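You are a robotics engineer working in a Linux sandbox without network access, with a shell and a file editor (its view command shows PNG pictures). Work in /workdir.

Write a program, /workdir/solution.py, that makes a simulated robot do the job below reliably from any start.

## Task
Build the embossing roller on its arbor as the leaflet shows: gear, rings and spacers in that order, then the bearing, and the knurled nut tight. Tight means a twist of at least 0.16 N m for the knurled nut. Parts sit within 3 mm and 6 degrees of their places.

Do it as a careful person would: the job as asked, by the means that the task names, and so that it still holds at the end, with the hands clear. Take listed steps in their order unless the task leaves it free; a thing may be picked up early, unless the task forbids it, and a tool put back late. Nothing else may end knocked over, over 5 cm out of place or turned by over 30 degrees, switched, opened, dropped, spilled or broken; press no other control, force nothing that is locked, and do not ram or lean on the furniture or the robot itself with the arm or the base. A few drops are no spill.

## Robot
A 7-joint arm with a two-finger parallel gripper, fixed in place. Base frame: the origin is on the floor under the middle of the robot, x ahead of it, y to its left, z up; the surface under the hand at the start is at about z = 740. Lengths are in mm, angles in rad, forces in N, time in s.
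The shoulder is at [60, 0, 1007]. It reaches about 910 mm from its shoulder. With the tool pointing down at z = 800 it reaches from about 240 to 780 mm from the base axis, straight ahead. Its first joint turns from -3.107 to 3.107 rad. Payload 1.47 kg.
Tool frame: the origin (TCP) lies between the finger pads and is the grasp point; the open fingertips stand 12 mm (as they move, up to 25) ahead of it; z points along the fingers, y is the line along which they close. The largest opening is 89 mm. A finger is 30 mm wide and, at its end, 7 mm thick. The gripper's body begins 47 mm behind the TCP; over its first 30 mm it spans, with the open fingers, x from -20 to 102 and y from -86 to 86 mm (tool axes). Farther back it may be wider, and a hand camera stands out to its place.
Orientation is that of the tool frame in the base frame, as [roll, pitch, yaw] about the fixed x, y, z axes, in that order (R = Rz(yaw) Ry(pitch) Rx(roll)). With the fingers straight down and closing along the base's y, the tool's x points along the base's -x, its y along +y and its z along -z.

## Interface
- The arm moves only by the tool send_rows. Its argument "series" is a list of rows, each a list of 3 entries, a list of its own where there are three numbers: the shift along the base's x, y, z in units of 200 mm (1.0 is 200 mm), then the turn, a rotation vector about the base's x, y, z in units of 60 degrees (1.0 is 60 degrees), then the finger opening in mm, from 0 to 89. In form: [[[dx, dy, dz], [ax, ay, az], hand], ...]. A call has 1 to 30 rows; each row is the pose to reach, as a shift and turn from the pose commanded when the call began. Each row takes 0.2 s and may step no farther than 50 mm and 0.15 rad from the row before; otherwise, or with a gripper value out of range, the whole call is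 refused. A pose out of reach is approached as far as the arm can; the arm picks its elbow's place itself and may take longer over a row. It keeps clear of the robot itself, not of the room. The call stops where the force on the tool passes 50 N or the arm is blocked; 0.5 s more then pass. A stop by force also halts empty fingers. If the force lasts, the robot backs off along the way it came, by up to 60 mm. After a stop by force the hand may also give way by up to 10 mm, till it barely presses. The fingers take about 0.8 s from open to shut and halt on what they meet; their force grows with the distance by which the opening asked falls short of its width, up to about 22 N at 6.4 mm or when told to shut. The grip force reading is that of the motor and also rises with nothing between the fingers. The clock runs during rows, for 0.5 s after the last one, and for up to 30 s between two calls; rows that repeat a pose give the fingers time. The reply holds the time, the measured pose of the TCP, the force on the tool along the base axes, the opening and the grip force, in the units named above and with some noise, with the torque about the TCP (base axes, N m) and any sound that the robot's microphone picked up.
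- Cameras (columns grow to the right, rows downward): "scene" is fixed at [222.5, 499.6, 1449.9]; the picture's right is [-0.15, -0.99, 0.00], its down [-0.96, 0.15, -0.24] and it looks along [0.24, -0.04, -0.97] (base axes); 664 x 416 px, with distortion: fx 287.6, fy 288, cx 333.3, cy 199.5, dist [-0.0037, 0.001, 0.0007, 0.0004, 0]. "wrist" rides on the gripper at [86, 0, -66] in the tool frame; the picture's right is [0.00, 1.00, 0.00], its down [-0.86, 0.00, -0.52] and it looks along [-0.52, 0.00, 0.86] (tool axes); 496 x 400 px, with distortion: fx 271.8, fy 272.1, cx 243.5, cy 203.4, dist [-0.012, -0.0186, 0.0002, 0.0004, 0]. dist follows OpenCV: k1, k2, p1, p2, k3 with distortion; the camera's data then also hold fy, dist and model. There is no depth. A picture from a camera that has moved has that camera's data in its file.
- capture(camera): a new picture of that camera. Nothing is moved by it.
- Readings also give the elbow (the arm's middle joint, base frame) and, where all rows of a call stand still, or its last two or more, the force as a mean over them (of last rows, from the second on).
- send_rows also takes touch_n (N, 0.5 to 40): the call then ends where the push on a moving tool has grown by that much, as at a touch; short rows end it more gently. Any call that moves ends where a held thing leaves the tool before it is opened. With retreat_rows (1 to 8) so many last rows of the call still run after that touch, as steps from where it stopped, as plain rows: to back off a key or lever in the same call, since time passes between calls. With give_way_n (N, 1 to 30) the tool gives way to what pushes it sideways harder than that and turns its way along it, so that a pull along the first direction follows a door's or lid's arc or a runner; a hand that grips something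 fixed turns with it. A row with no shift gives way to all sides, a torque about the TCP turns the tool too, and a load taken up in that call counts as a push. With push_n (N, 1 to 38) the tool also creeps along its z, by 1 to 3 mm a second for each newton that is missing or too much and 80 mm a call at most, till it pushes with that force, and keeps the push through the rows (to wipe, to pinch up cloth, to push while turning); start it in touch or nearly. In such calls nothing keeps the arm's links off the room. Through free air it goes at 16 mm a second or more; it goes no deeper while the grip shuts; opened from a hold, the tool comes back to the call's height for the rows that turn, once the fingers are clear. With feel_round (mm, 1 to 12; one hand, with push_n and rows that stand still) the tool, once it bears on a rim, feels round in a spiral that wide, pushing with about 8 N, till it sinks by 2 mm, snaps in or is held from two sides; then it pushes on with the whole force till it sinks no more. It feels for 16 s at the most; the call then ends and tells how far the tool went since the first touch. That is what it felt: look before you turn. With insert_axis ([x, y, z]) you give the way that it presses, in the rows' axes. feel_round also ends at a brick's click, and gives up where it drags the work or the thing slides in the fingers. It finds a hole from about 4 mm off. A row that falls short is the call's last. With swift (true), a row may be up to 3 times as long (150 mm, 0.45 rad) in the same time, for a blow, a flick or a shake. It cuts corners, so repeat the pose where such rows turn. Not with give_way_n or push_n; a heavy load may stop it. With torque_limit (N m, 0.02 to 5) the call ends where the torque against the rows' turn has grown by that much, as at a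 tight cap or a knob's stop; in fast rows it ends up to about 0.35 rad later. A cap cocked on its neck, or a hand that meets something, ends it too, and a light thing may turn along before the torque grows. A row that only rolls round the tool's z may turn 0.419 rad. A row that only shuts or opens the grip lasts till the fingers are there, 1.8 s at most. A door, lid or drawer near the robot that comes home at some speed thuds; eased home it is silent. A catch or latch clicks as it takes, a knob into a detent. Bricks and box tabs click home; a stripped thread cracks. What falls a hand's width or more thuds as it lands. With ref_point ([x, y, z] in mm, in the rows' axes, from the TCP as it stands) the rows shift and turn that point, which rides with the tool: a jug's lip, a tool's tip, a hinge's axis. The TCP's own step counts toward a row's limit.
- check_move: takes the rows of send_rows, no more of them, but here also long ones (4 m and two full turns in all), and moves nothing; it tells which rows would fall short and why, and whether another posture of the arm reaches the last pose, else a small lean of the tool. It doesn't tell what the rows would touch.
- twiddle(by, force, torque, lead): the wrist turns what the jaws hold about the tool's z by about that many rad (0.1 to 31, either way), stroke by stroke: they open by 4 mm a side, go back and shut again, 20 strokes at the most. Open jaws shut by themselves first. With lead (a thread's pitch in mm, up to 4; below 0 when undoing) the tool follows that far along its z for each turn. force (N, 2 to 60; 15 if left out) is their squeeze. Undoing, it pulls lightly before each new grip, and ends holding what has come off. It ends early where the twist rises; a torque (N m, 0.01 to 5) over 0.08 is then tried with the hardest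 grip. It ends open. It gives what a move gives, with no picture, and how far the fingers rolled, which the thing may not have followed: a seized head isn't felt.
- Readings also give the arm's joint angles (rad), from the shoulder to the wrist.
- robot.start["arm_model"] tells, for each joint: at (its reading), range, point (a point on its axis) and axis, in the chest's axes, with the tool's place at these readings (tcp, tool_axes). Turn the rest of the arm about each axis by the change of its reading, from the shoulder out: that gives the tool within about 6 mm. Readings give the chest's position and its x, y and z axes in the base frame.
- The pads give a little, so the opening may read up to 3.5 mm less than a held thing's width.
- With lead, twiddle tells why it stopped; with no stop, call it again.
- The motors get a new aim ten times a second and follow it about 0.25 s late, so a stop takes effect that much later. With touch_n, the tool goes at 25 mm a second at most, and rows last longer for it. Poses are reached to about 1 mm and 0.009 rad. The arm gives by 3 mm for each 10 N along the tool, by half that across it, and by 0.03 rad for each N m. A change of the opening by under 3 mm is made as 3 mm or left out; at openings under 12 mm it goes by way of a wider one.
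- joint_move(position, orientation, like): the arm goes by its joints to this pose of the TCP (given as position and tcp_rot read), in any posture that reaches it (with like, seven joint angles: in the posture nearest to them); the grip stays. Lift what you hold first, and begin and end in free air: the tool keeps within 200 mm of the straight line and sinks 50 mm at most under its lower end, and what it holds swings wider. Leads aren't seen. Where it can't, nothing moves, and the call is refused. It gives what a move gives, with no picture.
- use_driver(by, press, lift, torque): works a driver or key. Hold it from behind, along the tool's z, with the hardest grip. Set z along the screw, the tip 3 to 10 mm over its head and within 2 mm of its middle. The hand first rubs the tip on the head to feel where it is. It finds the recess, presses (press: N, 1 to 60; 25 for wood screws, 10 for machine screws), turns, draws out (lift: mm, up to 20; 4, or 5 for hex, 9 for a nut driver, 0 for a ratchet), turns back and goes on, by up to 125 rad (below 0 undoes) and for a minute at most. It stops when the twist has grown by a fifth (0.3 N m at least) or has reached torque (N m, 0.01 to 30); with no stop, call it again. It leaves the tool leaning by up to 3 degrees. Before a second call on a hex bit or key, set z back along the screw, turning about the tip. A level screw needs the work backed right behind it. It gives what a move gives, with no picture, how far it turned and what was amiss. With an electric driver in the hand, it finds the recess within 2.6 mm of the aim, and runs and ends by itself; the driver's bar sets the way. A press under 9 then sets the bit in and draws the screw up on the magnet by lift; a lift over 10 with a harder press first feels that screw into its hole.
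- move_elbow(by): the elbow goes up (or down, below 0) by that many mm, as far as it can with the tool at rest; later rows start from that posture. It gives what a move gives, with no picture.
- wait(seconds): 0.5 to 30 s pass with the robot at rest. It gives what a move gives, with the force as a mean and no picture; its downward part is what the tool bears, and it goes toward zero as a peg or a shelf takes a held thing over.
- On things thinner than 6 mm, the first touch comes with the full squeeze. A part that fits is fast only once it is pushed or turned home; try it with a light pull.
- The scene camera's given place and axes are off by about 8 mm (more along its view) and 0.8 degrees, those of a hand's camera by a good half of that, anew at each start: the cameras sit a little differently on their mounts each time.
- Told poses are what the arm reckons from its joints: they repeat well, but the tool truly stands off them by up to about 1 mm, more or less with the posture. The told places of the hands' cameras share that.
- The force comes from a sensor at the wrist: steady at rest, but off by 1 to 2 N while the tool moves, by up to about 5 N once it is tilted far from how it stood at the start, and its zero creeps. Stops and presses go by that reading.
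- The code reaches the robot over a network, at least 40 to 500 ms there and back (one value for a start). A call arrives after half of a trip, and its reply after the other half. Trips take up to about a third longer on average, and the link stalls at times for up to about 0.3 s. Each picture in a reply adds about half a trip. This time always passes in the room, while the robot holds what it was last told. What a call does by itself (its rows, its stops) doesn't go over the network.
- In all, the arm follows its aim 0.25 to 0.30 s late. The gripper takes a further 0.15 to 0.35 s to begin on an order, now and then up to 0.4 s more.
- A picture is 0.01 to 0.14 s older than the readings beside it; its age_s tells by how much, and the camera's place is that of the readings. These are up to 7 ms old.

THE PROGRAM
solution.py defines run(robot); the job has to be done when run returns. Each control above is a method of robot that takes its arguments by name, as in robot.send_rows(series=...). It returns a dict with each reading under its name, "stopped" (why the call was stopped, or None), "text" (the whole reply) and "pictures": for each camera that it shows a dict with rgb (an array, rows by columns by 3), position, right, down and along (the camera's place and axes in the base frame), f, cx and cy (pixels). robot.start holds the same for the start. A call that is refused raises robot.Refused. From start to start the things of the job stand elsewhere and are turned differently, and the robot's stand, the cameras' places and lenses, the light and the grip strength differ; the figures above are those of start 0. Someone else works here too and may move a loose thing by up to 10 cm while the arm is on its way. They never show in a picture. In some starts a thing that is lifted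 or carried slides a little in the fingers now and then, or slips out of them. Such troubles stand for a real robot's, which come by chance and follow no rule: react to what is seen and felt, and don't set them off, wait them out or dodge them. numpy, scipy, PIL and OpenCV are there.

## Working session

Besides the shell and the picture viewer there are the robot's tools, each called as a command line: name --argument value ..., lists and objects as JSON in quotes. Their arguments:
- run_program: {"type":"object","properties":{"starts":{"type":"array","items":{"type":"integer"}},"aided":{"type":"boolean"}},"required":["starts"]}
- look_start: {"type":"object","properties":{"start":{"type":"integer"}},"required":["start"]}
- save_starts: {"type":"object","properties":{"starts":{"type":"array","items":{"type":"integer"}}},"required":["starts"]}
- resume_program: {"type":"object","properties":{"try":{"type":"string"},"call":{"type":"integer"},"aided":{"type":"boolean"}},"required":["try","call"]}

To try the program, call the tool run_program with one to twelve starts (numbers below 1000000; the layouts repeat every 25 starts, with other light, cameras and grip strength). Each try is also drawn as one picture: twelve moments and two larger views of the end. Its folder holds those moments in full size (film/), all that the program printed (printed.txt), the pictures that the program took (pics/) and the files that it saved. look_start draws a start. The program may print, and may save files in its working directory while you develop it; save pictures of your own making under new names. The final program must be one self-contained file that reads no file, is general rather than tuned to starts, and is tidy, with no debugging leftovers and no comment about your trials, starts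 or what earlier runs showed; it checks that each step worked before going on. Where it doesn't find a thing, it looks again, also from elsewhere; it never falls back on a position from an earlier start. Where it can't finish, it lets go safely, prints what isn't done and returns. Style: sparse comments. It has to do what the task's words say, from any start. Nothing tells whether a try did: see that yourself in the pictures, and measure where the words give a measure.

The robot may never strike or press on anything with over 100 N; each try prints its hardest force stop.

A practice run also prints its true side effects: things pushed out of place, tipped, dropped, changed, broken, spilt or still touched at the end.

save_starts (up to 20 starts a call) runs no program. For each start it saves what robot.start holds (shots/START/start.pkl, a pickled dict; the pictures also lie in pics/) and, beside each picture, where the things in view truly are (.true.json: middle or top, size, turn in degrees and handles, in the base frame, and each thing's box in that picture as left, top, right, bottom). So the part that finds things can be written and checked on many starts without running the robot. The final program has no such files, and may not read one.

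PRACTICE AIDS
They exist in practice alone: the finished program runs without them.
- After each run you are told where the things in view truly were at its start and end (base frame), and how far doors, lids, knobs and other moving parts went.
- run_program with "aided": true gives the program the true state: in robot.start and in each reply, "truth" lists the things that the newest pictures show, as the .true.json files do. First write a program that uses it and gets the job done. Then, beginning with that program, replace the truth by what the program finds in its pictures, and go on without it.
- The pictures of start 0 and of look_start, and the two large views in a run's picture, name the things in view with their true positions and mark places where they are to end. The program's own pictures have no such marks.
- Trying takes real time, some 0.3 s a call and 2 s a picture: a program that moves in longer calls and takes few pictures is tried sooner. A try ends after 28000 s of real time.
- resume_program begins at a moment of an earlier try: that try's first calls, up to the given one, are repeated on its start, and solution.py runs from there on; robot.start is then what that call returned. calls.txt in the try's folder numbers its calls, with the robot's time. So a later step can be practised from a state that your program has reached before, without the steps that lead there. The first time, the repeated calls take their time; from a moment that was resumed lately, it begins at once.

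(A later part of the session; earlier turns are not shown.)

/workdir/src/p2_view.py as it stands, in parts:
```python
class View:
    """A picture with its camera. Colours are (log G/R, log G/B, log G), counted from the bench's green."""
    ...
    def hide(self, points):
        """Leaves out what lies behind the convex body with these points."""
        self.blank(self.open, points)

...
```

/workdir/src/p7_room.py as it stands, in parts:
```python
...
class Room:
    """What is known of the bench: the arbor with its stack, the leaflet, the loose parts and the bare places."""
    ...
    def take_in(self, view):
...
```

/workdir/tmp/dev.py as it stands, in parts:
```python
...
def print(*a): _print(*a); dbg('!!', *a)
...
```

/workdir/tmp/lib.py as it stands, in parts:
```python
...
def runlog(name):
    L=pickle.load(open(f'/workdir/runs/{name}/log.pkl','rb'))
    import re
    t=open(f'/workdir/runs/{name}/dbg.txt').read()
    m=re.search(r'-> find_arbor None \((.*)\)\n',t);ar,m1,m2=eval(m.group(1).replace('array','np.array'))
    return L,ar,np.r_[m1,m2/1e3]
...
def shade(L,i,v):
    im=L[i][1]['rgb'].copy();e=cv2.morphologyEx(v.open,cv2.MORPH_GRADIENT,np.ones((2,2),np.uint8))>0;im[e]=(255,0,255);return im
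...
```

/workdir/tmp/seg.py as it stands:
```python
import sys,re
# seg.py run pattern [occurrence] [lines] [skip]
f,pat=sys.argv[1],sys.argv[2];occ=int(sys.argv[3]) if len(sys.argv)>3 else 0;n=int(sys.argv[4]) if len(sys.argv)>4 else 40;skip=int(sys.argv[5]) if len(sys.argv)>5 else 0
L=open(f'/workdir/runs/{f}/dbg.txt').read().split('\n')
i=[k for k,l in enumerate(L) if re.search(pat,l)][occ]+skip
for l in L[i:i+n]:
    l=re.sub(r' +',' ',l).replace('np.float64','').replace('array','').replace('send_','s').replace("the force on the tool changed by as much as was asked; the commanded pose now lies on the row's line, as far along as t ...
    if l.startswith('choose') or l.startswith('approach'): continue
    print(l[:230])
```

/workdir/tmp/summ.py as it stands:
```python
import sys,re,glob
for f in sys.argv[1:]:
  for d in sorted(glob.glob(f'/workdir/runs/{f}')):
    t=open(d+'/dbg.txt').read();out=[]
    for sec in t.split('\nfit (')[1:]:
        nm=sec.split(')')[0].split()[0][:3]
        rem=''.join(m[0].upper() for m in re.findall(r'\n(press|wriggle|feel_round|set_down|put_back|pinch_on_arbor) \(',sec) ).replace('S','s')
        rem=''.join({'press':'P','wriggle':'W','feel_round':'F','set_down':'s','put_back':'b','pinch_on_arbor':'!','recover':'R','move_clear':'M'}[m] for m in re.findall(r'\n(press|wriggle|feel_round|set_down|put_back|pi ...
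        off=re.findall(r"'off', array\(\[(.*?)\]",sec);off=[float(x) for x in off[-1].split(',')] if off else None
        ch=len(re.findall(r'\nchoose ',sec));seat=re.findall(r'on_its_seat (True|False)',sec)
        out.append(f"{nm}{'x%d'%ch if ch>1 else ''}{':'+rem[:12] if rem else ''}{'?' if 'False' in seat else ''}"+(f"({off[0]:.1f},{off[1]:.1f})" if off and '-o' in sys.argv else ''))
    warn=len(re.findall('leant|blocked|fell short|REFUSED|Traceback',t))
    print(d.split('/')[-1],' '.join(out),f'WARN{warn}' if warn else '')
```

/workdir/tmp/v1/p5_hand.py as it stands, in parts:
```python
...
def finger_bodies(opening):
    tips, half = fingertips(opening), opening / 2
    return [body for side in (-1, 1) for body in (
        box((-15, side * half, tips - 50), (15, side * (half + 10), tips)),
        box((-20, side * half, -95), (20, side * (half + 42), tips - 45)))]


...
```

```bash
cd /workdir && python tmp/summ.py '012_*' && for s in 9 11 14 18 20 0; do echo == $s; grep -E 'ODD|DROP|^!!' runs/012_start$s/dbg.txt | grep -v 'not found lying' | cut -c1-110 | head -70; done
```

```text
012_start0 drix13:bRbbbbbbbbbb WARN1
012_start11 drix5:bRMs brax2:b!R? blax2:bRW stex2:bRMsW redx2:b!R? blux12:sbRbbbbbbbbb WARN10
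012_start14 drix5:bRMs brax2:bR blax3:bRsW stex5:bRb!RsbRbRW? redx2:b!R? blux5:bRMsbRW redx2:bR stex12:bbbbbbbbbbbb 
012_start18 drix5:bRMsW brax6:bRMs blax3:b!Rs? stex5:bRMsbR redx4:bRsbRW blux5:MbRMMsb!RW? redx2:bRWF stex2:bRW blax3:bRs brax10:bRMsMsMsMsMs balx37:bRMsMsMsMsMs 
012_start20 drix3:bRbs brax3:bRbRW blax2:b!RW? stex3:bRbRW redx2:bR blux12:sbRbbbbbbbbb 
012_start9 drix2:bRW brax2:b!RW? blax2:bR stex3:bR redx2:bRW blux4:bRMsMbW redx2:bR stex15:Msb!Rbbbbbbb? WARN12
== 9
DROP at 53
!! drive gear: test drop
  ODD drive gear [512.0, -26.0, 746.0] tilt 180
  ODD drive gear [511.0, 252.0, 949.0] tilt 180
  ODD drive gear [510.0, 250.0, 786.0] tilt 180
DROP at 43
!! brass dot ring: test drop
  ODD brass dot ring [292.0, 256.0, 747.0] tilt 180
  ODD brass dot ring [510.0, 251.0, 949.0] tilt 180
  ODD brass dot ring [510.0, 251.0, 799.0] tilt 180
DROP on knurled nut [427.57 -59.5 ] 38
!! black spacer: test drop
  ODD black spacer [463.0, -32.0, 744.0] tilt 180
  ODD black spacer [510.0, 250.0, 946.0] tilt 179
  ODD black spacer [510.0, 250.0, 810.0] tilt 180
DROP on ball bearing [435.28 139.21] 35
!! steel quilting ring: test drop
  ODD steel quilting ring [457.0, 110.0, 753.0] tilt 13
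DROP on black spacer [ 510.15 -149.6 ] 20
!! red spacer: test drop
DROP at 65
!! blued wave ring: test drop
  ODD blued wave ring [430.0, 232.0, 768.0] tilt 90
  ODD blued wave ring [374.0, 260.0, 768.0] tilt 90
  ODD blued wave ring [340.0, 282.0, 747.0] tilt 180
  ODD blued wave ring [510.0, 251.0, 950.0] tilt 180
  ODD blued wave ring [510.0, 250.0, 845.0] tilt 180
DROP at 72
!! red spacer: test drop
DROP at 36
!! steel quilting ring: test drop
  ODD steel quilting ring [499.0, 159.0, 747.0] tilt 180
  ODD blued wave ring [510.0, 251.0, 845.0] tilt 180
!! Stopped, as a part did not get onto its seat. Not fitted: steel quilting ring, black spacer, brass dot ring
== 11
DROP at 74
!! drive gear: test drop
  ODD drive gear [544.0, 325.0, 754.0] tilt 18
DROP at 21
!! brass dot ring: test drop
  ODD brass dot ring [476.0, 386.0, 747.0] tilt 180
  ODD brass dot ring [511.0, 250.0, 950.0] tilt 180
  ODD brass dot ring [510.0, 250.0, 799.0] tilt 180
DROP on steel quilting ring [ 489.19 -192.77] 16
!! black spacer: test drop
  ODD black spacer [506.0, -193.0, 758.0] tilt 0
DROP on ball bearing [363.55 491.19] 10
!! steel quilting ring: test drop
  ODD steel quilting ring [358.0, 486.0, 757.0] tilt 0
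DROP at 31
!! red spacer: test drop
  ODD red spacer [360.0, 263.0, 744.0] tilt 180
  ODD red spacer [511.0, 250.0, 946.0] tilt 180
  ODD red spacer [510.0, 250.0, 833.0] tilt 180
DROP at 54
!! blued wave ring: test drop
  ODD brass dot ring [510.0, 251.0, 799.0] tilt 180
  ODD blued wave ring [518.0, 286.0, 780.0] tilt 90
!! Stopped, as a part did not get onto its seat. Not fitted: blued wave ring, red spacer, steel quilting ring,
== 14
DROP on blued wave ring [336.78 413.32] 37
!! drive gear: test drop
  ODD drive gear [351.0, 373.0, 755.0] tilt 19
DROP at 53
!! brass dot ring: test drop
  ODD brass dot ring [439.0, 465.0, 747.0] tilt 180
  ODD brass dot ring [467.0, 326.0, 948.0] tilt 179
  ODD brass dot ring [466.0, 325.0, 799.0] tilt 180
DROP at 81
!! black spacer: test drop
!! steel quilting ring: it slipped out of the fingers
DROP at 29
!! steel quilting ring: test drop
  ODD steel quilting ring [669.0, -2358.0, 28.0] tilt 90
  ODD steel quilting ring [-1435.0, -3523.0, 28.0] tilt 90
  ODD steel quilting ring [-4415.0, -5173.0, 28.0] tilt 90
  ODD steel quilting ring [-9187.0, -9940.0, 28.0] tilt 90
  ODD steel quilting ring [-9429.0, -10200.0, 28.0] tilt 90
  ODD steel quilting ring [-9651.0, -10440.0, 28.0] tilt 90
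  ODD steel quilting ring [-9747.0, -10543.0, 28.0] tilt 90
!! steel quilting ring: it slipped out of the fingers
!! steel quilting ring: it slipped out of the fingers
DROP at 11
!! red spacer: test drop
  ODD red spacer [559.0, 338.0, 744.0] tilt 180
  ODD red spacer [467.0, 326.0, 947.0] tilt 180
  ODD red spacer [467.0, 325.0, 833.0] tilt 180
DROP at 53
!! blued wave ring: test drop
  ODD blued wave ring [451.0, 416.0, 754.0] tilt 166
  ODD brass dot ring [467.0, 325.0, 799.0] tilt 180
!! blued wave ring: it slipped out of the fingers
  ODD blued wave ring [491.0, 493.0, 747.0] tilt 180
  ODD blued wave ring [467.0, 325.0, 845.0] tilt 180
DROP on black spacer [372.59 496.68] 27
!! red spacer: test drop
!! Stopped, as a part did not get onto its seat. Not fitted: steel quilting ring, black spacer, brass dot ring
== 18
DROP on blued wave ring [328.9  345.15] 24
!! drive gear: test drop
  ODD drive gear [335.0, 368.0, 760.0] tilt 0
DROP on steel quilting ring [642.5  -82.24] 41
!! brass dot ring: test drop
  ODD brass dot ring [682.0, -99.0, 756.0] tilt 20
DROP at 25
!! black spacer: test drop
DROP on blued wave ring [329.07 345.8 ] 11
!! steel quilting ring: test drop
  ODD steel quilting ring [321.0, 339.0, 761.0] tilt 0
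!! steel quilting ring: it slipped out of the fingers
DROP at 73
!! red spacer: test drop
!! red spacer: it slipped out of the fingers
!! blued wave ring: it slipped out of the fingers
DROP at 39
!! blued wave ring: test drop
DROP on ball bearing [346.58 545.94] 40
!! red spacer: test drop
DROP on ball bearing [346.87 546.86] 32
!! steel quilting ring: test drop
DROP at 54
!! black spacer: test drop
DROP on ball bearing [346.28 546.82] 22
!! brass dot ring: test drop
  ODD brass dot ring [356.0, 522.0, 754.0] tilt 15
!! brass dot ring: it could not be picked up
DROP at 70
!! ball bearing: it slipped out of the fingers
!! ball bearing: it could not be picked up
!! ball bearing: it slipped out of the fingers
!! ball bearing: it could not be picked up
!! ball bearing: it slipped out of the fingers
!! ball bearing: it could not be picked up
!! ball bearing: it slipped out of the fingers
!! ball bearing: it slipped out of the fingers
!! Stopped, as a part did not get onto its seat. Not fitted: ball bearing, knurled nut.
== 20
DROP on red spacer [387.22 344.3 ] 20
!! drive gear: test drop
  ODD drive gear [369.0, 367.0, 753.0] tilt 15
  ODD drive gear [330.0, 541.0, 955.0] tilt 15
!! drive gear: it has slid in the fingers
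DROP at 74
!! brass dot ring: test drop
!! brass dot ring: it slipped out of the fingers
DROP at 10
!! black spacer: test drop
  ODD black spacer [50.0, 730.0, 4.0] tilt 0
!! steel quilting ring: it slipped out of the fingers
DROP on knurled nut [280.36 368.93] 19
!! steel quilting ring: test drop
DROP at 50
!! red spacer: test drop
  ODD red spacer [457.0, 558.0, 744.0] tilt 180
  ODD red spacer [326.0, 537.0, 947.0] tilt 180
  ODD red spacer [325.0, 537.0, 833.0] tilt 180
DROP at 48
!! blued wave ring: test drop
  ODD blued wave ring [401.0, 709.0, 747.0] tilt 180
!! Stopped, as a part did not get onto its seat. Not fitted: blued wave ring, red spacer, steel quilting ring,
== 0
DROP on brass dot ring [ 43.86 439.83] 41
!! drive gear: test drop
  ODD drive gear [-1951.0, -464.0, 6.0] tilt 0
!! Stopped, as a part did not get onto its seat. Not fitted: drive gear, brass dot ring, black spacer, steel q
```

```bash
cd /workdir && python tmp/seg.py 012_start18 'DROP on ball bearing' 2 110
```

```text
DROP on ball bearing [346.28 546.82] 22
 594 s 11 t1092 [354.2 526. 966. ] [1.06 -0. ] F [0.2, -0.4, -1.7] w 55.6 q [0.35 -0.16 1.26] ['stops so far: 1, the hardest at 50 N']
 595 s 1 t1093 [353.5 526. 965.8] [1.06 -0. ] F [-0.2, -0.3, 0.0] w 69.2 q [0.35 -0.16 1.26] ['heard: thud', 'stops so far: 1, the hardest at 50 N']
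!! brass dot ring: test drop
put_back (brass dot ring)
 596 s 1 t1094 [353.5 526. 965.7] [1.06 -0. ] F [0.0, -0.7, 0.1] w 69.2 q [0.35 -0.16 1.26] ['stops so far: 1, the hardest at 50 N']
recover (brass dot ring [353.5 526. 965.8])
 597 s 1 t1096 [353.5 526. 965.7] [1.06 -0. ] F [-0.1, -0.6, -0.2] w 88.8 q [0.35 -0.16 1.26] ['stops so far: 1, the hardest at 50 N']
 598 s 3 t1098 [353.3 526.3 1060.4] [1.06 -0. ] F [-0.1, -0.5, 0.2] w 88.8 q [0.35 -0.16 1.54] ['stops so far: 1, the hardest at 50 N']
 599 joint 0 t1100 [334.2 491.1 1059.4] [1.06 0.54] F [-0.5, -1.9, -0.4] w 88.8 q [0.11 0.03 0.6 ] ['stops so far: 1, the hardest at 50 N']
 600 capture 115
 ODD brass dot ring [356.0, 522.0, 754.0] tilt 15
 -> choose (brass dot ring@[357.6 520.1]/0.65 G([358. 520. 764.] sw0.90 tilt0 room21)) 
 601 joint 0 t1103 [337.7 486. 1059.8] [1.06 0. ] F [-0.3, -0.3, -0.1] w 88.8 q [0.02 -0.01 1.44] ['stops so far: 1, the hardest at 50 N']
 602 s 7 t1105 [358.3 520. 966.5] [1.95 0. ] F [0.0, -0.9, 0.3] w 68.8 q [0.14 -0.07 1.25] ['stops so far: 1, the hardest at 50 N']
 603 capture 116
 604 s 6 t1108 [356.4 519.9 802.5] [1.95 -0.01] F [-0.2, -0.1, 0.4] w 68.8 q [0.11 -0.09 0.86] ['stops so far: 1, the hardest at 50 N']
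 605 capture 117
 606 s 5 t1111 [357.5 520. 965. ] [1.95 0. ] F [-0.2, -0.3, 0.1] w 68.8 q [0.15 -0.07 1.25] ['stops so far: 1, the hardest at 50 N']
 607 capture 118
 -> choose (brass dot ring@[357.3 519.4]/0.89 G([357. 519. 764.] sw-2.20 tilt0 room20)) 
 608 s 24 t1118 [356.7 519.5 966.1] [-1.15 -0. ] F [-0.2, -0.3, -0.2] w 68.8 q [-0.31 0.14 1.25] ['stops so far: 1, the hardest at 50 N']
 609 capture 119
 610 s 6 t1121 [356.9 523. 802.3] [-1.15 0. ] F [0.0, -0.2, 0.4] w 68.8 q [-0.29 0.23 0.89] ['stops so far: 1, the hardest at 50 N']
 611 capture 120
 612 s 5 t1124 [357.3 519. 965.9] [-1.15 0. ] F [-0.2, -0.3, 0.2] w 68.8 q [-0.32 0.14 1.25] ['stops so far: 1, the hardest at 50 N']
 613 capture 121
 -> choose (brass dot ring@[354.9 520.9]/0.88 G([355. 521. 764.] sw0.00 tilt0 room90)) 
move_clear (brass dot ring@[354.9 520.9]/0.88 G([355. 521. 764.] sw0.00 tilt0 room90))
 614 s 17 t1129 [355.3 521.1 965.7] [1.05 -0. ] F [-0.3, -0.6, 0.2] w 84.8 q [0. -0.01 1.25] ['stops so far: 1, the hardest at 50 N']
 615 s 17 {t: 6} t1136 [354.3 520.8 802.5] [1.06 -0.01] F [-0.2, -0.5, 0.3] w 84.8 q [0.02 -0.01 0.87] ['stops so far: 1, the hardest at 50 N']
 616 s 5 {t: 5} t1138 [354.9 520.8 777.3] [1.06 0.01] F [-0.3, -0.5, 0.1] w 84.8 q [0.02 -0.02 0.8 ] ['stops so far: 1, the hardest at 50 N']
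 617 s 1 t1141 [355.6 520.5 778.4] [1.06 0.01] F [0.6, 0.7, 2.4] w 0.0 q [0.02 -0.02 0.8 ] ['stops so far: 2, the hardest at 50 N', 'stopped in row 1: the force on the tool passed its limit at 50 N (the readings are from after the
 618 s 1 t1143 [355.2 520.2 778.3] [1.06 0.01] F [-0.2, -0.4, -0.2] w 84.4 q [0.02 -0.02 0.8 ] ['stops so far: 2, the hardest at 50 N']
 619 s 2 {t: 5} t1145 [355.3 520.7 772.5] [1.05 0. ] F [-0.3, -0.7, -0.2] w 84.4 q [0.02 -0.01 0.8 ] ['stops so far: 2, the hardest at 50 N']
 620 s 1 t1147 [355.8 522.8 778.1] [1.05 0. ] F [-0.2, -0.6, 0.3] w 0.0 q [0.02 -0.02 0.81] ['stops so far: 3, the hardest at 50 N', 'stopped in row 1: the force on the tool passed its limit at 50 N (the readings are from after th
 621 s 1 t1149 [355.7 522.3 778.8] [1.05 0. ] F [-0.3, -0.4, 0.1] w 85.2 q [0.02 -0.02 0.81] ['stops so far: 3, the hardest at 50 N']
 622 s 3 {t: 5} t1150 [355.3 521. 763.8] [1.05 0. ] F [-0.2, -0.5, 0.1] w 85.2 q [0.02 -0.02 0.78] ['stops so far: 3, the hardest at 50 N']
 623 s 1 t1153 [358.8 522.1 771.4] [1.05 0.02] F [1.4, -3.8, 11.0] w 55.6 q [0.03 -0.02 0.78] ['stops so far: 3, the hardest at 50 N']
 624 s 3 t1154 [355.3 520.4 795.1] [1.05 0. ] F [-0.2, -0.4, -2.2] w 55.6 q [0.03 -0.02 0.84] ['stops so far: 3, the hardest at 50 N']
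set_down (brass dot ring G([361. 520. 764.] sw0.00 tilt0 room86))
 625 s 1 t1155 [359.9 520.4 796.9] [1.05 0. ] F [-0.3, -0.5, -2.6] w 55.6 q [0.03 -0.02 0.84] ['stops so far: 3, the hardest at 50 N']
 626 s 8 {t: 4} t1158 [360.4 519.6 771.7] [1.04 -0. ] F [0.0, -0.3, -2.0] w 55.6 q [0.03 -0.02 0.8 ] ['stops so far: 3, the hardest at 50 N', "stopped in row 7: touch"]
 627 wait 0 {'seconds': 0.5} t1159 [360.5 519.8 771.8] [1.04 -0. ] F [0.2, -0.2, -2.5] w 55.6 q [0.03 -0.02 0.8 ] ['stops so far: 3, the hardest at 50 N']
 628 s 1 t1161 [360.7 520.1 771.9] [1.04 -0. ] F [-0.2, -0.5, 0.0] w 75.2 q [0.03 -0.02 0.81] ['stops so far: 3, the hardest at 50 N']
 629 s 2 t1162 [360.4 520.1 802.4] [1.04 0. ] F [0.0, -0.5, -0.2] w 75.2 q [0.04 -0.02 0.86] ['stops so far: 3, the hardest at 50 N']
 630 s 5 t1164 [360.8 519.4 965.5] [1.04 0.01] F [-0.1, -0.5, 0.1] w 75.2 q [0.05 -0.03 1.24] ['stops so far: 3, the hardest at 50 N']
 -> choose (brass dot ring@[356.4 518.3]/0.50 G([356. 518. 764.] sw-0.30 tilt0 room88)) 
move_clear (brass dot ring@[356.4 518.3]/0.50 G([356. 518. 764.] sw-0.30 tilt0 room88))
 631 s 3 t1166 [356.8 518.1 966.2] [0.76 -0. ] F [-0.2, -0.4, 0.3] w 85.2 q [0.02 -0.01 1.24] ['stops so far: 3, the hardest at 50 N']
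 632 s 17 {t: 6} t1173 [355.9 518.3 801.9] [0.75 -0. ] F [-0.2, -0.5, 0.3] w 85.2 q [-0.01 0.01 0.85] ['stops so far: 3, the hardest at 50 N']
 633 s 5 {t: 5} t1175 [356.7 518.2 777.6] [0.76 0. ] F [-0.2, -0.5, 0.2] w 85.2 q [-0.01 -0. 0.8 ] ['stops so far: 3, the hardest at 50 N']
 634 s 1 t1178 [356.9 517.9 778.4] [0.76 0. ] F [-0.3, -0.5, 1.5] w 0.0 q [-0.01 0. 0.8 ] ['stops so far: 3, the hardest at 50 N']
 635 s 1 t1180 [356.8 518.6 778.3] [0.76 0. ] F [0.2, -0.5, 0.1] w 85.2 q [-0. 0. 0.8] ['stops so far: 3, the hardest at 50 N']
 636 s 2 {t: 5} t1181 [355.8 518.4 772.1] [0.75 0. ] F [0.0, -0.6, 0.2] w 85.2 q [-0.01 0. 0.79] ['stops so far: 3, the hardest at 50 N']
 637 s 1 t1184 [358. 519.5 778.2] [0.75 0. ] F [-0.2, -2.5, 9.1] w 0.0 q [-0. 0. 0.81] ['stops so far: 3, the hardest at 50 N']
 638 s 1 t1187 [357.7 519.4 777.6] [0.75 0. ] F [0.2, -0.6, 0.0] w 84.4 q [-0. 0. 0.81] ['stops so far: 3, the hardest at 50 N']
 639 s 3 {t: 5} t1188 [355.4 517.9 763.4] [0.75 0. ] F [0.3, -1.1, 0.9] w 84.4 q [0. 0. 0.77] ['stops so far: 3, the hardest at 50 N', "stopped in row 3: touch"]
 640 s 1 t1191 [356.9 520.5 771.3] [0.75 0. ] F [-0.2, -1.2, 10.1] w 55.6 q [0.01 0.01 0.78] ['stops so far: 3, the hardest at 50 N']
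 641 s 3 t1192 [355.5 517.2 794.9] [0.75 -0.01] F [0.1, -0.6, -2.7] w 55.6 q [0. -0. 0.85] ['stops so far: 3, the hardest at 50 N']
set_down (brass dot ring G([361. 520. 764.] sw-0.30 tilt0 room87))
 642 s 1 t1194 [360.4 520.4 796.7] [0.75 0. ] F [-0.2, -0.6, -2.6] w 55.6 q [0. -0. 0.84] ['stops so far: 3, the hardest at 50 N']
 643 s 8 {t: 4} t1196 [360.9 520.1 771.8] [0.74 0. ] F [-0.1, -0.7, -2.2] w 55.6 q [0. -0.01 0.8 ] ['stops so far: 3, the hardest at 50 N', "stopped in row 8: touch"]
 644 wait 0 {'seconds': 0.5} t1197 [361. 520.2 772. ] [0.74 0. ] F [0.3, -0.8, -2.3] w 55.6 q [0. -0. 0.8] ['stops so far: 3, the hardest at 50 N']
 645 s 1 t1199 [361.1 520.3 772.2] [0.74 0. ] F [0.0, -0.7, -0.1] w 75.2 q [0. -0.01 0.8 ] ['stops so far: 3, the hardest at 50 N']
 646 s 2 t1200 [360.3 519.4 801.8] [0.74 0. ] F [0.1, -0.7, -0.3] w 75.2 q [0.01 -0.01 0.85] ['stops so far: 3, the hardest at 50 N']
 647 s 5 t1202 [359.7 519.5 965.6] [0.75 -0. ] F [0.1, -0.4, -0.2] w 75.2 q [0.03 -0.01 1.25] ['stops so far: 3, the hardest at 50 N']
 -> choose (brass dot ring@[360.6 517.9]/0.50 G([361. 518. 764.] sw0.30 tilt0 room94)) 
move_clear (brass dot ring@[360.6 517.9]/0.50 G([361. 518. 764.] sw0.30 tilt0 room94))
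 648 s 5 t1204 [362. 518.2 965.8] [1.35 -0.01] F [0.1, -1.0, 0.0] w 85.2 q [0.12 -0.05 1.26] ['stops so far: 3, the hardest at 50 N']
 649 s 17 {t: 6} t1212 [359.8 517.9 802.5] [1.35 0. ] F [-0.2, -0.3, -0.1] w 85.2 q [0.09 -0.07 0.86] ['stops so far: 3, the hardest at 50 N']
 650 s 5 {t: 5} t1214 [360.7 517.5 778. ] [1.35 0. ] F [0.1, -0.7, 0.2] w 85.2 q [0.09 -0.07 0.81] ['stops so far: 3, the hardest at 50 N']
 651 s 1 t1216 [360.5 517.4 778.2] [1.35 0. ] F [0.3, -0.8, 0.6] w 0.0 q [0.09 -0.07 0.8 ] ['stops so far: 3, the hardest at 50 N']
 652 s 1 t1218 [360.8 518. 777.9] [1.34 0. ] F [0.1, -0.7, 0.0] w 84.8 q [0.09 -0.08 0.81] ['stops so far: 3, the hardest at 50 N']
 653 s 2 {t: 5} t1219 [360.5 518.1 772.2] [1.34 -0. ] F [0.0, -0.7, 0.1] w 84.8 q [0.09 -0.08 0.8 ] ['stops so far: 3, the hardest at 50 N']
 654 s 1 t1222 [361.1 519.5 778.3] [1.34 0. ] F [0.2, -0.9, 8.3] w 0.0 q [0.09 -0.08 0.81] ['stops so far: 3, the hardest at 50 N']
 655 s 1 t1225 [361.2 519.2 778.5] [1.34 -0. ] F [0.1, -0.6, 0.1] w 84.4 q [0.09 -0.08 0.81] ['stops so far: 3, the hardest at 50 N']
 656 s 3 {t: 5} t1227 [359.8 516.3 757.8] [1.34 -0. ] F [0.2, -0.7, 0.0] w 84.4 q [0.09 -0.09 0.76] ['stops so far: 3, the hardest at 50 N']
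 657 s 1 t1229 [360.4 518.1 762. ] [1.34 0.01] F [-0.1, 0.3, 4.8] w 55.2 q [0.09 -0.08 0.77] ['stops so far: 3, the hardest at 50 N']
 658 s 3 t1231 [359.3 516.4 789.4] [1.34 0. ] F [0.0, -0.9, -2.5] w 55.2 q [0.1 -0.08 0.83] ['stops so far: 3, the hardest at 50 N']
set_down (brass dot ring G([361. 520. 764.] sw0.30 tilt0 room96))
 659 s 1 t1232 [361.5 519.3 796.3] [1.34 0. ] F [0.1, -0.6, -2.3] w 55.2 q [0.1 -0.08 0.85] ['stops so far: 3, the hardest at 50 N']
 660 s 8 {t: 4} t1234 [359.9 520.3 762.2] [1.34 -0. ] F [0.0, -0.8, -2.4] w 55.2 q [0.1 -0.09 0.79] ['stops so far: 3, the hardest at 50 N', "stopped in row 8: touch"]
 661 wait 0 {'seconds': 0.5} t1236 [359.9 520.5 762.3] [1.34 -0. ] F [0.0, -1.0, -2.5] w 55.2 q [0.1 -0.09 0.79] ['stops so far: 3, the hardest at 50 N']
 662 s 1 t1237 [360. 520.5 762.4] [1.34 -0. ] F [0.2, -0.8, 0.1] w 75.2 q [0.1 -0.09 0.79] ['stops so far: 3, the hardest at 50 N']
 663 s 2 t1239 [360.5 519.2 801.9] [1.35 -0. ] F [-0.1, -0.8, 0.0] w 75.2 q [0.11 -0.09 0.86] ['stops so far: 3, the hardest at 50 N']
 664 s 5 t1241 [361.2 519.7 965.8] [1.35 0. ] F [0.1, -0.7, -0.5] w 75.2 q [0.14 -0.07 1.25] ['stops so far: 3, the hardest at 50 N']
 -> choose (brass dot ring@[360.1 520.2]/0.50 G([360. 520. 764.] sw-0.60 tilt0 room85)) 
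move_clear (brass dot ring@[360.1 520.2]/0.50 G([360. 520. 764.] sw-0.60 tilt0 room85))
 665 s 7 t1243 [360.2 520.6 965.9] [0.44 -0. ] F [0.0, -1.0, -0.1] w 85.2 q [0.02 -0.01 1.25] ['stops so far: 3, the hardest at 50 N']
 666 s 17 {t: 6} t1251 [359.5 520.1 802.2] [0.45 0. ] F [0.1, -1.2, -0.4] w 85.2 q [-0.01 0. 0.85] ['stops so far: 3, the hardest at 50 N']
 667 s 5 {t: 5} t1253 [360.4 520.7 778.3] [0.45 0. ] F [0.2, -0.9, -0.2] w 85.2 q [-0.01 0. 0.81] ['stops so far: 3, the hardest at 50 N']
 668 s 1 t1255 [360.4 520.5 778.4] [0.45 0. ] F [0.3, -0.9, -0.1] w 0.0 q [-0.01 0.01 0.81] ['stops so far: 3, the hardest at 50 N']
 669 s 1 t1258 [360.5 520.6 778.7] [0.45 0. ] F [0.2, -0.9, 0.0] w 84.8 q [-0.01 0.01 0.81] ['stops so far: 3, the hardest at 50 N']
 670 s 2 {t: 5} t1259 [360.4 520.2 771.5] [0.45 0. ] F [0.2, -0.8, 0.2] w 84.8 q [-0.01 0.01 0.8 ] ['stops so far: 3, the hardest at 50 N']
 671 s 1 t1262 [361.1 521.1 778.2] [0.45 -0. ] F [-1.5, -3.7, 10.1] w 0.0 q [-0.01 0. 0.81] ['stops so far: 3, the hardest at 50 N']
 672 s 1 t1265 [360.8 521.4 777.7] [0.45 0. ] F [0.3, -1.0, -0.1] w 84.8 q [-0.01 0. 0.82] ['stops so far: 3, the hardest at 50 N']
 673 s 3 {t: 5} t1266 [359.8 519.9 763.2] [0.45 0. ] F [0.4, -1.8, 1.4] w 84.8 q [0. 0.01 0.77] ['stops so far: 3, the hardest at 50 N', "stopped in row 3: touch"]
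 674 s 1 t1269 [359.3 523.8 771.1] [0.45 0.01] F [-0.9, 1.7, 9.1] w 55.6 q [0.01 0.01 0.77] ['stops so far: 3, the hardest at 50 N']
 675 s 3 t1270 [359.4 519.3 795. ] [0.45 0. ] F [0.0, -1.0, -2.7] w 55.6 q [0. 0. 0.84] ['stops so far: 3, the hardest at 50 N']
set_down (brass dot ring G([361. 520. 764.] sw-0.60 tilt0 room85))
 676 s 1 t1271 [360.4 519.7 796.5] [0.45 -0. ] F [0.2, -1.1, -2.9] w 55.6 q [-0. -0. 0.85] ['stops so far: 3, the hardest at 50 N']
```

```bash
cd /workdir && python tmp/seg.py 012_start9 'DROP at 36' 0 60 | cut -c1-200; grep -E 'leant|blocked|fell short|REFUSED' runs/012_start9/dbg.txt runs/012_start11/dbg.txt runs/012_start0/dbg.txt | cut -c1-330 | awk 'NR<4 || (NR>12 && NR<15) || NR>22'
```

```text
DROP at 36
 407 s 4 t605 [506.6 215. 965.9] [0.45 0. ] F [-0.6, -0.3, -2.4] w 56.0 q [-0.06 0. 1.11] 
 408 s 1 t606 [505.7 214.5 965.8] [0.45 0. ] F [-0.7, -0.9, -0.3] w 69.2 q [-0.06 0. 1.11] ['heard: thud']
!! steel quilting ring: test drop
put_back (steel quilting ring)
 409 s 1 t607 [505.7 214.5 965.7] [0.45 0. ] F [-0.7, -0.9, -0.4] w 69.2 q [-0.06 0. 1.11] 
 410 s 1 t608 [505.7 214.5 965.8] [0.45 0. ] F [-0.7, -0.9, -0.3] w 69.2 q [-0.06 0. 1.11] 
on_its_seat (steel quilting ring)
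 411 s 1 t609 [510. 250.8 966.3] [0.51 0. ] F [-0.5, -0.7, -0.4] w 69.2 q [-0.02 0. 1.13] 
 412 capture 92
 ODD steel quilting ring [499.0, 159.0, 747.0] tilt 180
 ODD blued wave ring [510.0, 251.0, 845.0] tilt 180
 seat [3.36 -0.9 0. ] 0.22
 413 s 9 t611 [509.4 251. 966.1] [1.61 0. ] F [-0.4, -0.8, -0.5] w 69.2 q [0.06 -0.01 1.13] 
 414 capture 93
 seat [2.13 3.78 0. ] 0.17
 415 s 17 t616 [509.7 250.2 966.4] [-0.59 0. ] F [-0.4, -0.5, -0.4] w 69.2 q [-0.06 0.01 1.13] 
 416 capture 94
 seat [0.2 1.38 0. ] 0.13
 -> on_its_seat False 
pinch_on_arbor (steel quilting ring)
 417 s 9 t618 [509.1 251.2 965.2] [0.51 -0. ] F [-0.5, -0.6, -0.4] w 79.2 q [0.03 -0.01 1.13] 
 418 s 11 {t: 5} t621 [509.1 250.4 915.6] [0.51 0. ] F [-0.5, -0.7, -0.3] w 79.2 q [-0.05 0.02 0.99] 
 419 s 1 t623 [509.3 250. 915.7] [0.51 0. ] F [0.2, -1.5, -0.2] w 22.1 q [-0.05 0.02 0.99] 
 420 s 1 t625 [509.3 250.7 915.6] [0.51 0. ] F [-0.4, -0.6, -0.2] w 68.9 q [-0.05 0.02 0.99] 
 421 s 3 t626 [509. 250.2 955.7] [0.51 0. ] F [-0.3, -0.7, -0.3] w 68.9 q [-0.05 0.02 1.1 ] 
 422 s 1 t627 [509.1 251. 965.4] [0.51 0. ] F [-0.5, -0.8, -0.6] w 68.9 q [-0.05 0.01 1.13] 
 -> pinch_on_arbor False 
recover (steel quilting ring [505.7 214.5 965.8])
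 423 s 1 t628 [508.6 250.6 965.5] [0.51 0. ] F [-0.6, -0.5, -0.3] w 88.8 q [-0.05 0.01 1.12] 
 424 s 3 t629 [508.7 251.3 1059.5] [0.51 -0. ] F [-0.3, -0.6, -0.5] w 88.8 q [-0.04 0.01 1.39] 
 425 joint 0 t631 [469.9 197. 1060.2] [0.45 0.55] F [-0.8, -0.9, -0.1] w 88.8 q [-0.01 -0. 0.63] 
 426 capture 95
 -> choose (steel quilting ring@[499.8 157.6]/0.65 G([500. 158. 767.] sw-1.70 tilt-0.2 room7)) 
 427 joint 0 t637 [503.6 142.7 1060.3] [0.31 -0. ] F [-0.5, -0.4, -0.6] w 88.8 q [-0.07 -0. 1.36] 
 428 s 15 t640 [503.5 142.3 965.6] [-1.35 -0.2 ] F [-0.2, -1.0, -0.7] w 68.9 q [-0.08 0.23 1.1 ] 
 429 capture 96
 430 s 17 {t: 6} t648 [498.4 160.4 804.4] [-1.35 -0.2 ] F [-0.3, -1.0, -0.1] w 68.9 q [-0.03 0.34 0.66] 
 431 capture 97
 -> approach view 
 432 s 5 t650 [502.6 142.6 966.8] [-1.36 -0.2 ] F [-0.2, -1.0, -0.6] w 68.9 q [-0.07 0.23 1.09] 
 433 capture 98
 434 s 1 t652 [502.5 142.8 966.6] [-1.35 -0.2 ] F [-0.3, -1.1, -0.5] w 88.8 q [-0.07 0.23 1.09] 
 435 s 3 t653 [502.8 142.4 1059.7] [-1.35 -0.2 ] F [-0.3, -0.8, -0.9] w 88.8 q [-0.07 0.2 1.35] 
 436 joint 0 t656 [473.9 -44.9 1059.9] [-0.11 0.54] F [-0.7, -0.7, 0.3] w 88.8 q [-0.01 -0.01 0.68] 
 437 capture 99
 438 joint 0 t657 [473.9 232. 1059.4] [0.5 0.54] F [-1.0, -1.1, -0.1] w 88.8 q [0.02 0. 0.62] 
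 439 capture 100
 440 joint 0 t659 [436.2 467.5 1060.5] [0.89 0.54] F [-0.7, -1.3, 0.3] w 88.8 q [0.1 -0.01 0.62] 
 441 capture 101
 442 joint 0 t662 [641.8 88.6 1060.3] [0.15 0.54] F [-0.4, -0.8, 0.2] w 88.8 q [-0.23 -0.01 0.61] 
 443 capture 102
 444 joint 0 t665 [384.5 102.4 1059.8] [0.3 0.54] F [-1.0, -0.9, 0.4] w 88.8 q [0.01 0. 0.83] 
 445 capture 103
 446 joint 0 t668 [558.4 333.1 1060.5] [0.59 0.54] F [-0.9, -1.1, 0.2] w 88.8 q [0.03 -0. 0.62] 
 447 capture 104
 448 joint 0 t671 [316.1 374.8 1059.7] [0.97 0.54] F [-0.6, -1.2, 0.2] w 88.8 q [0.02 0.02 0.63] 
runs/012_start9/dbg.txt:  REFUSED joint_move it found no way there; nothing moved
runs/012_start9/dbg.txt:  REFUSED joint_move it found no way there; nothing moved
runs/012_start9/dbg.txt:  REFUSED joint_move it found no way there; nothing moved
runs/012_start11/dbg.txt:  REFUSED joint_move it found no way there; nothing moved
runs/012_start11/dbg.txt:  REFUSED joint_move it found no way there; nothing moved
runs/012_start0/dbg.txt:  REFUSED joint_move it found no way there; nothing moved
```

```bash
cd /workdir && python tmp/seg.py 012_start20 'DROP at 48' 0 50 | cut -c1-170; grep -E -- '-> (survey|find_arbor)' runs/012_start20/dbg.txt | cut -c1-200
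```

```text
DROP at 48
 317 s 5 t540 [280.5 557.8 966.1] [1.19 0. ] F [-0.2, 1.0, -1.3] w 56.2 q [0.15 -0.07 1.24] 
 318 s 1 t542 [281.4 557.4 966.5] [1.19 0.01] F [0.1, 0.8, 0.7] w 69.1 q [0.15 -0.07 1.24] ['heard: thud']
!! blued wave ring: test drop
put_back (blued wave ring)
 319 s 1 t543 [281.4 557.4 966.5] [1.19 0.01] F [0.1, 0.8, 0.8] w 69.1 q [0.15 -0.07 1.24] 
recover (blued wave ring [281.4 557.4 966.5])
 320 s 1 t544 [281.4 557.4 966.5] [1.19 0.01] F [0.3, 0.8, 0.8] w 88.9 q [0.15 -0.07 1.24] 
 321 s 3 t546 [281.6 557.6 1060.3] [1.19 0.01] F [0.2, 1.0, 0.9] w 88.9 q [0.16 -0.07 1.52] 
 322 joint 0 t548 [267. 520.5 1060.4] [1.19 0.54] F [0.9, 0.5, 0.8] w 88.9 q [0.1 0.01 0.61] 
 323 capture 67
 ODD blued wave ring [401.0, 709.0, 747.0] tilt 180
 324 joint 0 t552 [504.1 303. 1059.6] [0.6 0.54] F [0.5, 0.4, 1.3] w 88.9 q [0.01 0. 0.6 ] 
 325 capture 68
 326 joint 0 t554 [305.9 501.7 1059.6] [1.12 0.55] F [0.8, 0.2, 1.2] w 88.9 q [0.04 0. 0.59] 
 327 capture 69
 328 joint 0 t558 [104. 598.3 1060. ] [1.5 0.54] F [0.7, 0.5, 0.5] w 88.9 q [0.27 -0.02 0.62] 
 329 capture 70
 330 joint 0 t561 [468.6 440.9 1059.5] [0.83 0.54] F [0.9, 0.4, 0.9] w 88.9 q [-0.01 0.02 0.61] 
 331 capture 71
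 332 joint 0 t565 [293.3 272.5 1060.2] [0.86 0.54] F [0.7, 0.5, 1.1] w 88.9 q [0.02 0.02 0.78] 
 333 capture 72
 334 joint 0 t568 [259.1 566.5 1060.1] [1.23 0.54] F [0.4, 0.2, 0.5] w 88.9 q [0.1 -0.02 0.62] 
 335 capture 73
 336 joint 0 t571 [89. 488.9 1060.7] [1.51 0.55] F [0.9, 0.3, 0.3] w 88.9 q [0.04 0.03 0.61] 
 337 capture 74
 338 joint 0 t573 [87.5 599.9 1059.7] [1.52 0.54] F [0.4, 0.6, 0.4] w 88.9 q [0.08 -0.01 0.61] 
 339 capture 75
 340 joint 0 t576 [-91. 580.8 1060.4] [1.82 0.54] F [0.4, 0.6, -0.1] w 88.9 q [0.27 -0.02 0.62] 
 341 capture 76
 342 joint 0 t580 [608.7 243.3 1059.1] [0.41 0.54] F [0.4, -0.7, 1.3] w 88.9 q [-0.3 0.02 0.61] 
 343 capture 77
 344 joint 0 t584 [506. 72.3 1060.5] [0.16 0.54] F [0.1, 0.2, 1.5] w 88.9 q [0.01 0. 0.64] 
 345 capture 78
clear_stray (blued wave ring (view view view view view view view view view view view) [281.4 557.4 966.5])
strays ((view view view view view view view view view view view) blued wave ring)
 -> strays () 
!! blued wave ring: it was not found lying free within reach
put_back (blued wave ring)
 346 s 1 t586 [505.8 71.2 1060.4] [0.16 0.54] F [0.1, 0.0, 1.2] w 88.9 q [0.01 0. 0.64] 
 347 joint 0 t588 [504.3 302.7 1060.1] [0.6 0.54] F [0.5, 0.2, 1.1] w 88.9 q [0.01 0. 0.6 ] 
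 348 capture 79
 349 joint 0 t592 [308.5 499.5 1060.2] [1.11 0.54] F [0.7, 0.3, 0.7] w 88.9 q [0.03 0. 0.6 ] 
 350 capture 80
 351 joint 0 t595 [102.4 598.2 1059.9] [1.5 0.54] F [0.3, 0.5, 0.5] w 88.9 q [0.26 -0.02 0.61] 
 352 capture 81
 353 joint 0 t598 [463.5 443.6 1060.3] [0.83 0.54] F [0.5, 0.3, 0.9] w 88.9 q [-0.02 0. 0.62] 
 354 capture 82
 -> find_arbor None (array([325.03, 536.3 ,   2.36]), array([-3.47,  2.54, -8.87]), array([-1.76,  0.48,  0.19]))
 -> survey None (array([361.03, 776.3 ,   5.59]), 12, '(red spacer@[387.2 344.3]/0.88 steel quilting ring@[386.3 607.2]/0.96 ball bearing@[137.7 520.3]/1.04 black spacer@[250.7 471.6]/1.15 knurled nut
```

```bash
cd /workdir && cat > tmp/t9.py <<'E'
import sys;sys.path.insert(0,'/workdir/tmp')
from lib import *
ims=[]
for run,idx,stack in (('012_start9',(95,96,97,98,100),861),('012_start20',(67,69,73),838)):
    L,ar,mount=runlog(run)
    for i in idx:
        _,pic,_,rep=L[i];v=View(pic,mount);pl=np.array(rep['position']);ax=Rotation.from_euler('xyz',rep['tcp_rot']).as_matrix()
        for b in finger_bodies(rep['width']): v.hide(b@ax.T+pl)
        r=Room(ar);r.stack=stack;r.take_in(v)
        print(run,i,[(p.kind.name,p.place.round(),round(p.sharpness,2)) for p in r.parts])
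        ims.append(shade(L,i,v))
while len(ims)%3: ims.append(ims[0]*0)
cv2.imwrite('tmp/a.png',np.vstack([np.hstack(ims[i:i+3]) for i in range(0,len(ims),3)])[...,::-1])
E
python tmp/t9.py
```

```text
012_start9 95 [('black spacer', array([ 513., -154.]), np.float64(0.49)), ('ball bearing', array([438., 136.]), np.float64(0.64)), ('steel quilting ring', array([500., 158.]), np.float64(0.65)), ('brass dot ring', array([614., -14.]), np.float64(0.56))]
012_start9 96 [('steel quilting ring', array([499., 160.]), np.float64(0.91)), ('ball bearing', array([438., 138.]), np.float64(0.92))]
012_start9 97 [('ball bearing', array([437., 138.]), np.float64(1.43)), ('drive gear', array([499., 165.]), np.float64(1.43))]
012_start9 98 [('ball bearing', array([438., 138.]), np.float64(0.92)), ('steel quilting ring', array([499., 160.]), np.float64(0.91))]
012_start9 100 [('steel quilting ring', array([500., 158.]), np.float64(0.64)), ('ball bearing', array([439., 136.]), np.float64(0.62)), ('black spacer', array([ 513., -154.]), np.float64(0.46)), ('brass dot ring', array([614., -14.]), np.float64(0.54))]
012_start20 67 [('ball bearing', array([138., 521.]), np.float64(0.61)), ('knurled nut', array([280., 368.]), np.float64(0.59)), ('steel quilting ring', array([534., 449.]), np.float64(0.54)), ('brass dot ring', array([527., 311.]), np.float64(0.5)), ('blued wave ring', array([400., 709.]), np.float64(0.6))]
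012_start20 69 [('knurled nut', array([281., 368.]), np.float64(0.6)), ('red spacer', array([647., 349.]), np.float64(0.48)), ('steel quilting ring', array([535., 449.]), np.float64(0.57)), ('brass dot ring', array([527., 311.]), np.float64(0.52)), ('blued wave ring', array([400., 709.]), np.float64(0.6))]
012_start20 73 [('ball bearing', array([135., 520.]), np.float64(0.61)), ('knurled nut', array([281., 368.]), np.float64(0.57)), ('steel quilting ring', array([535., 449.]), np.float64(0.52)), ('blued wave ring', array([400., 709.]), np.float64(0.61))]
```

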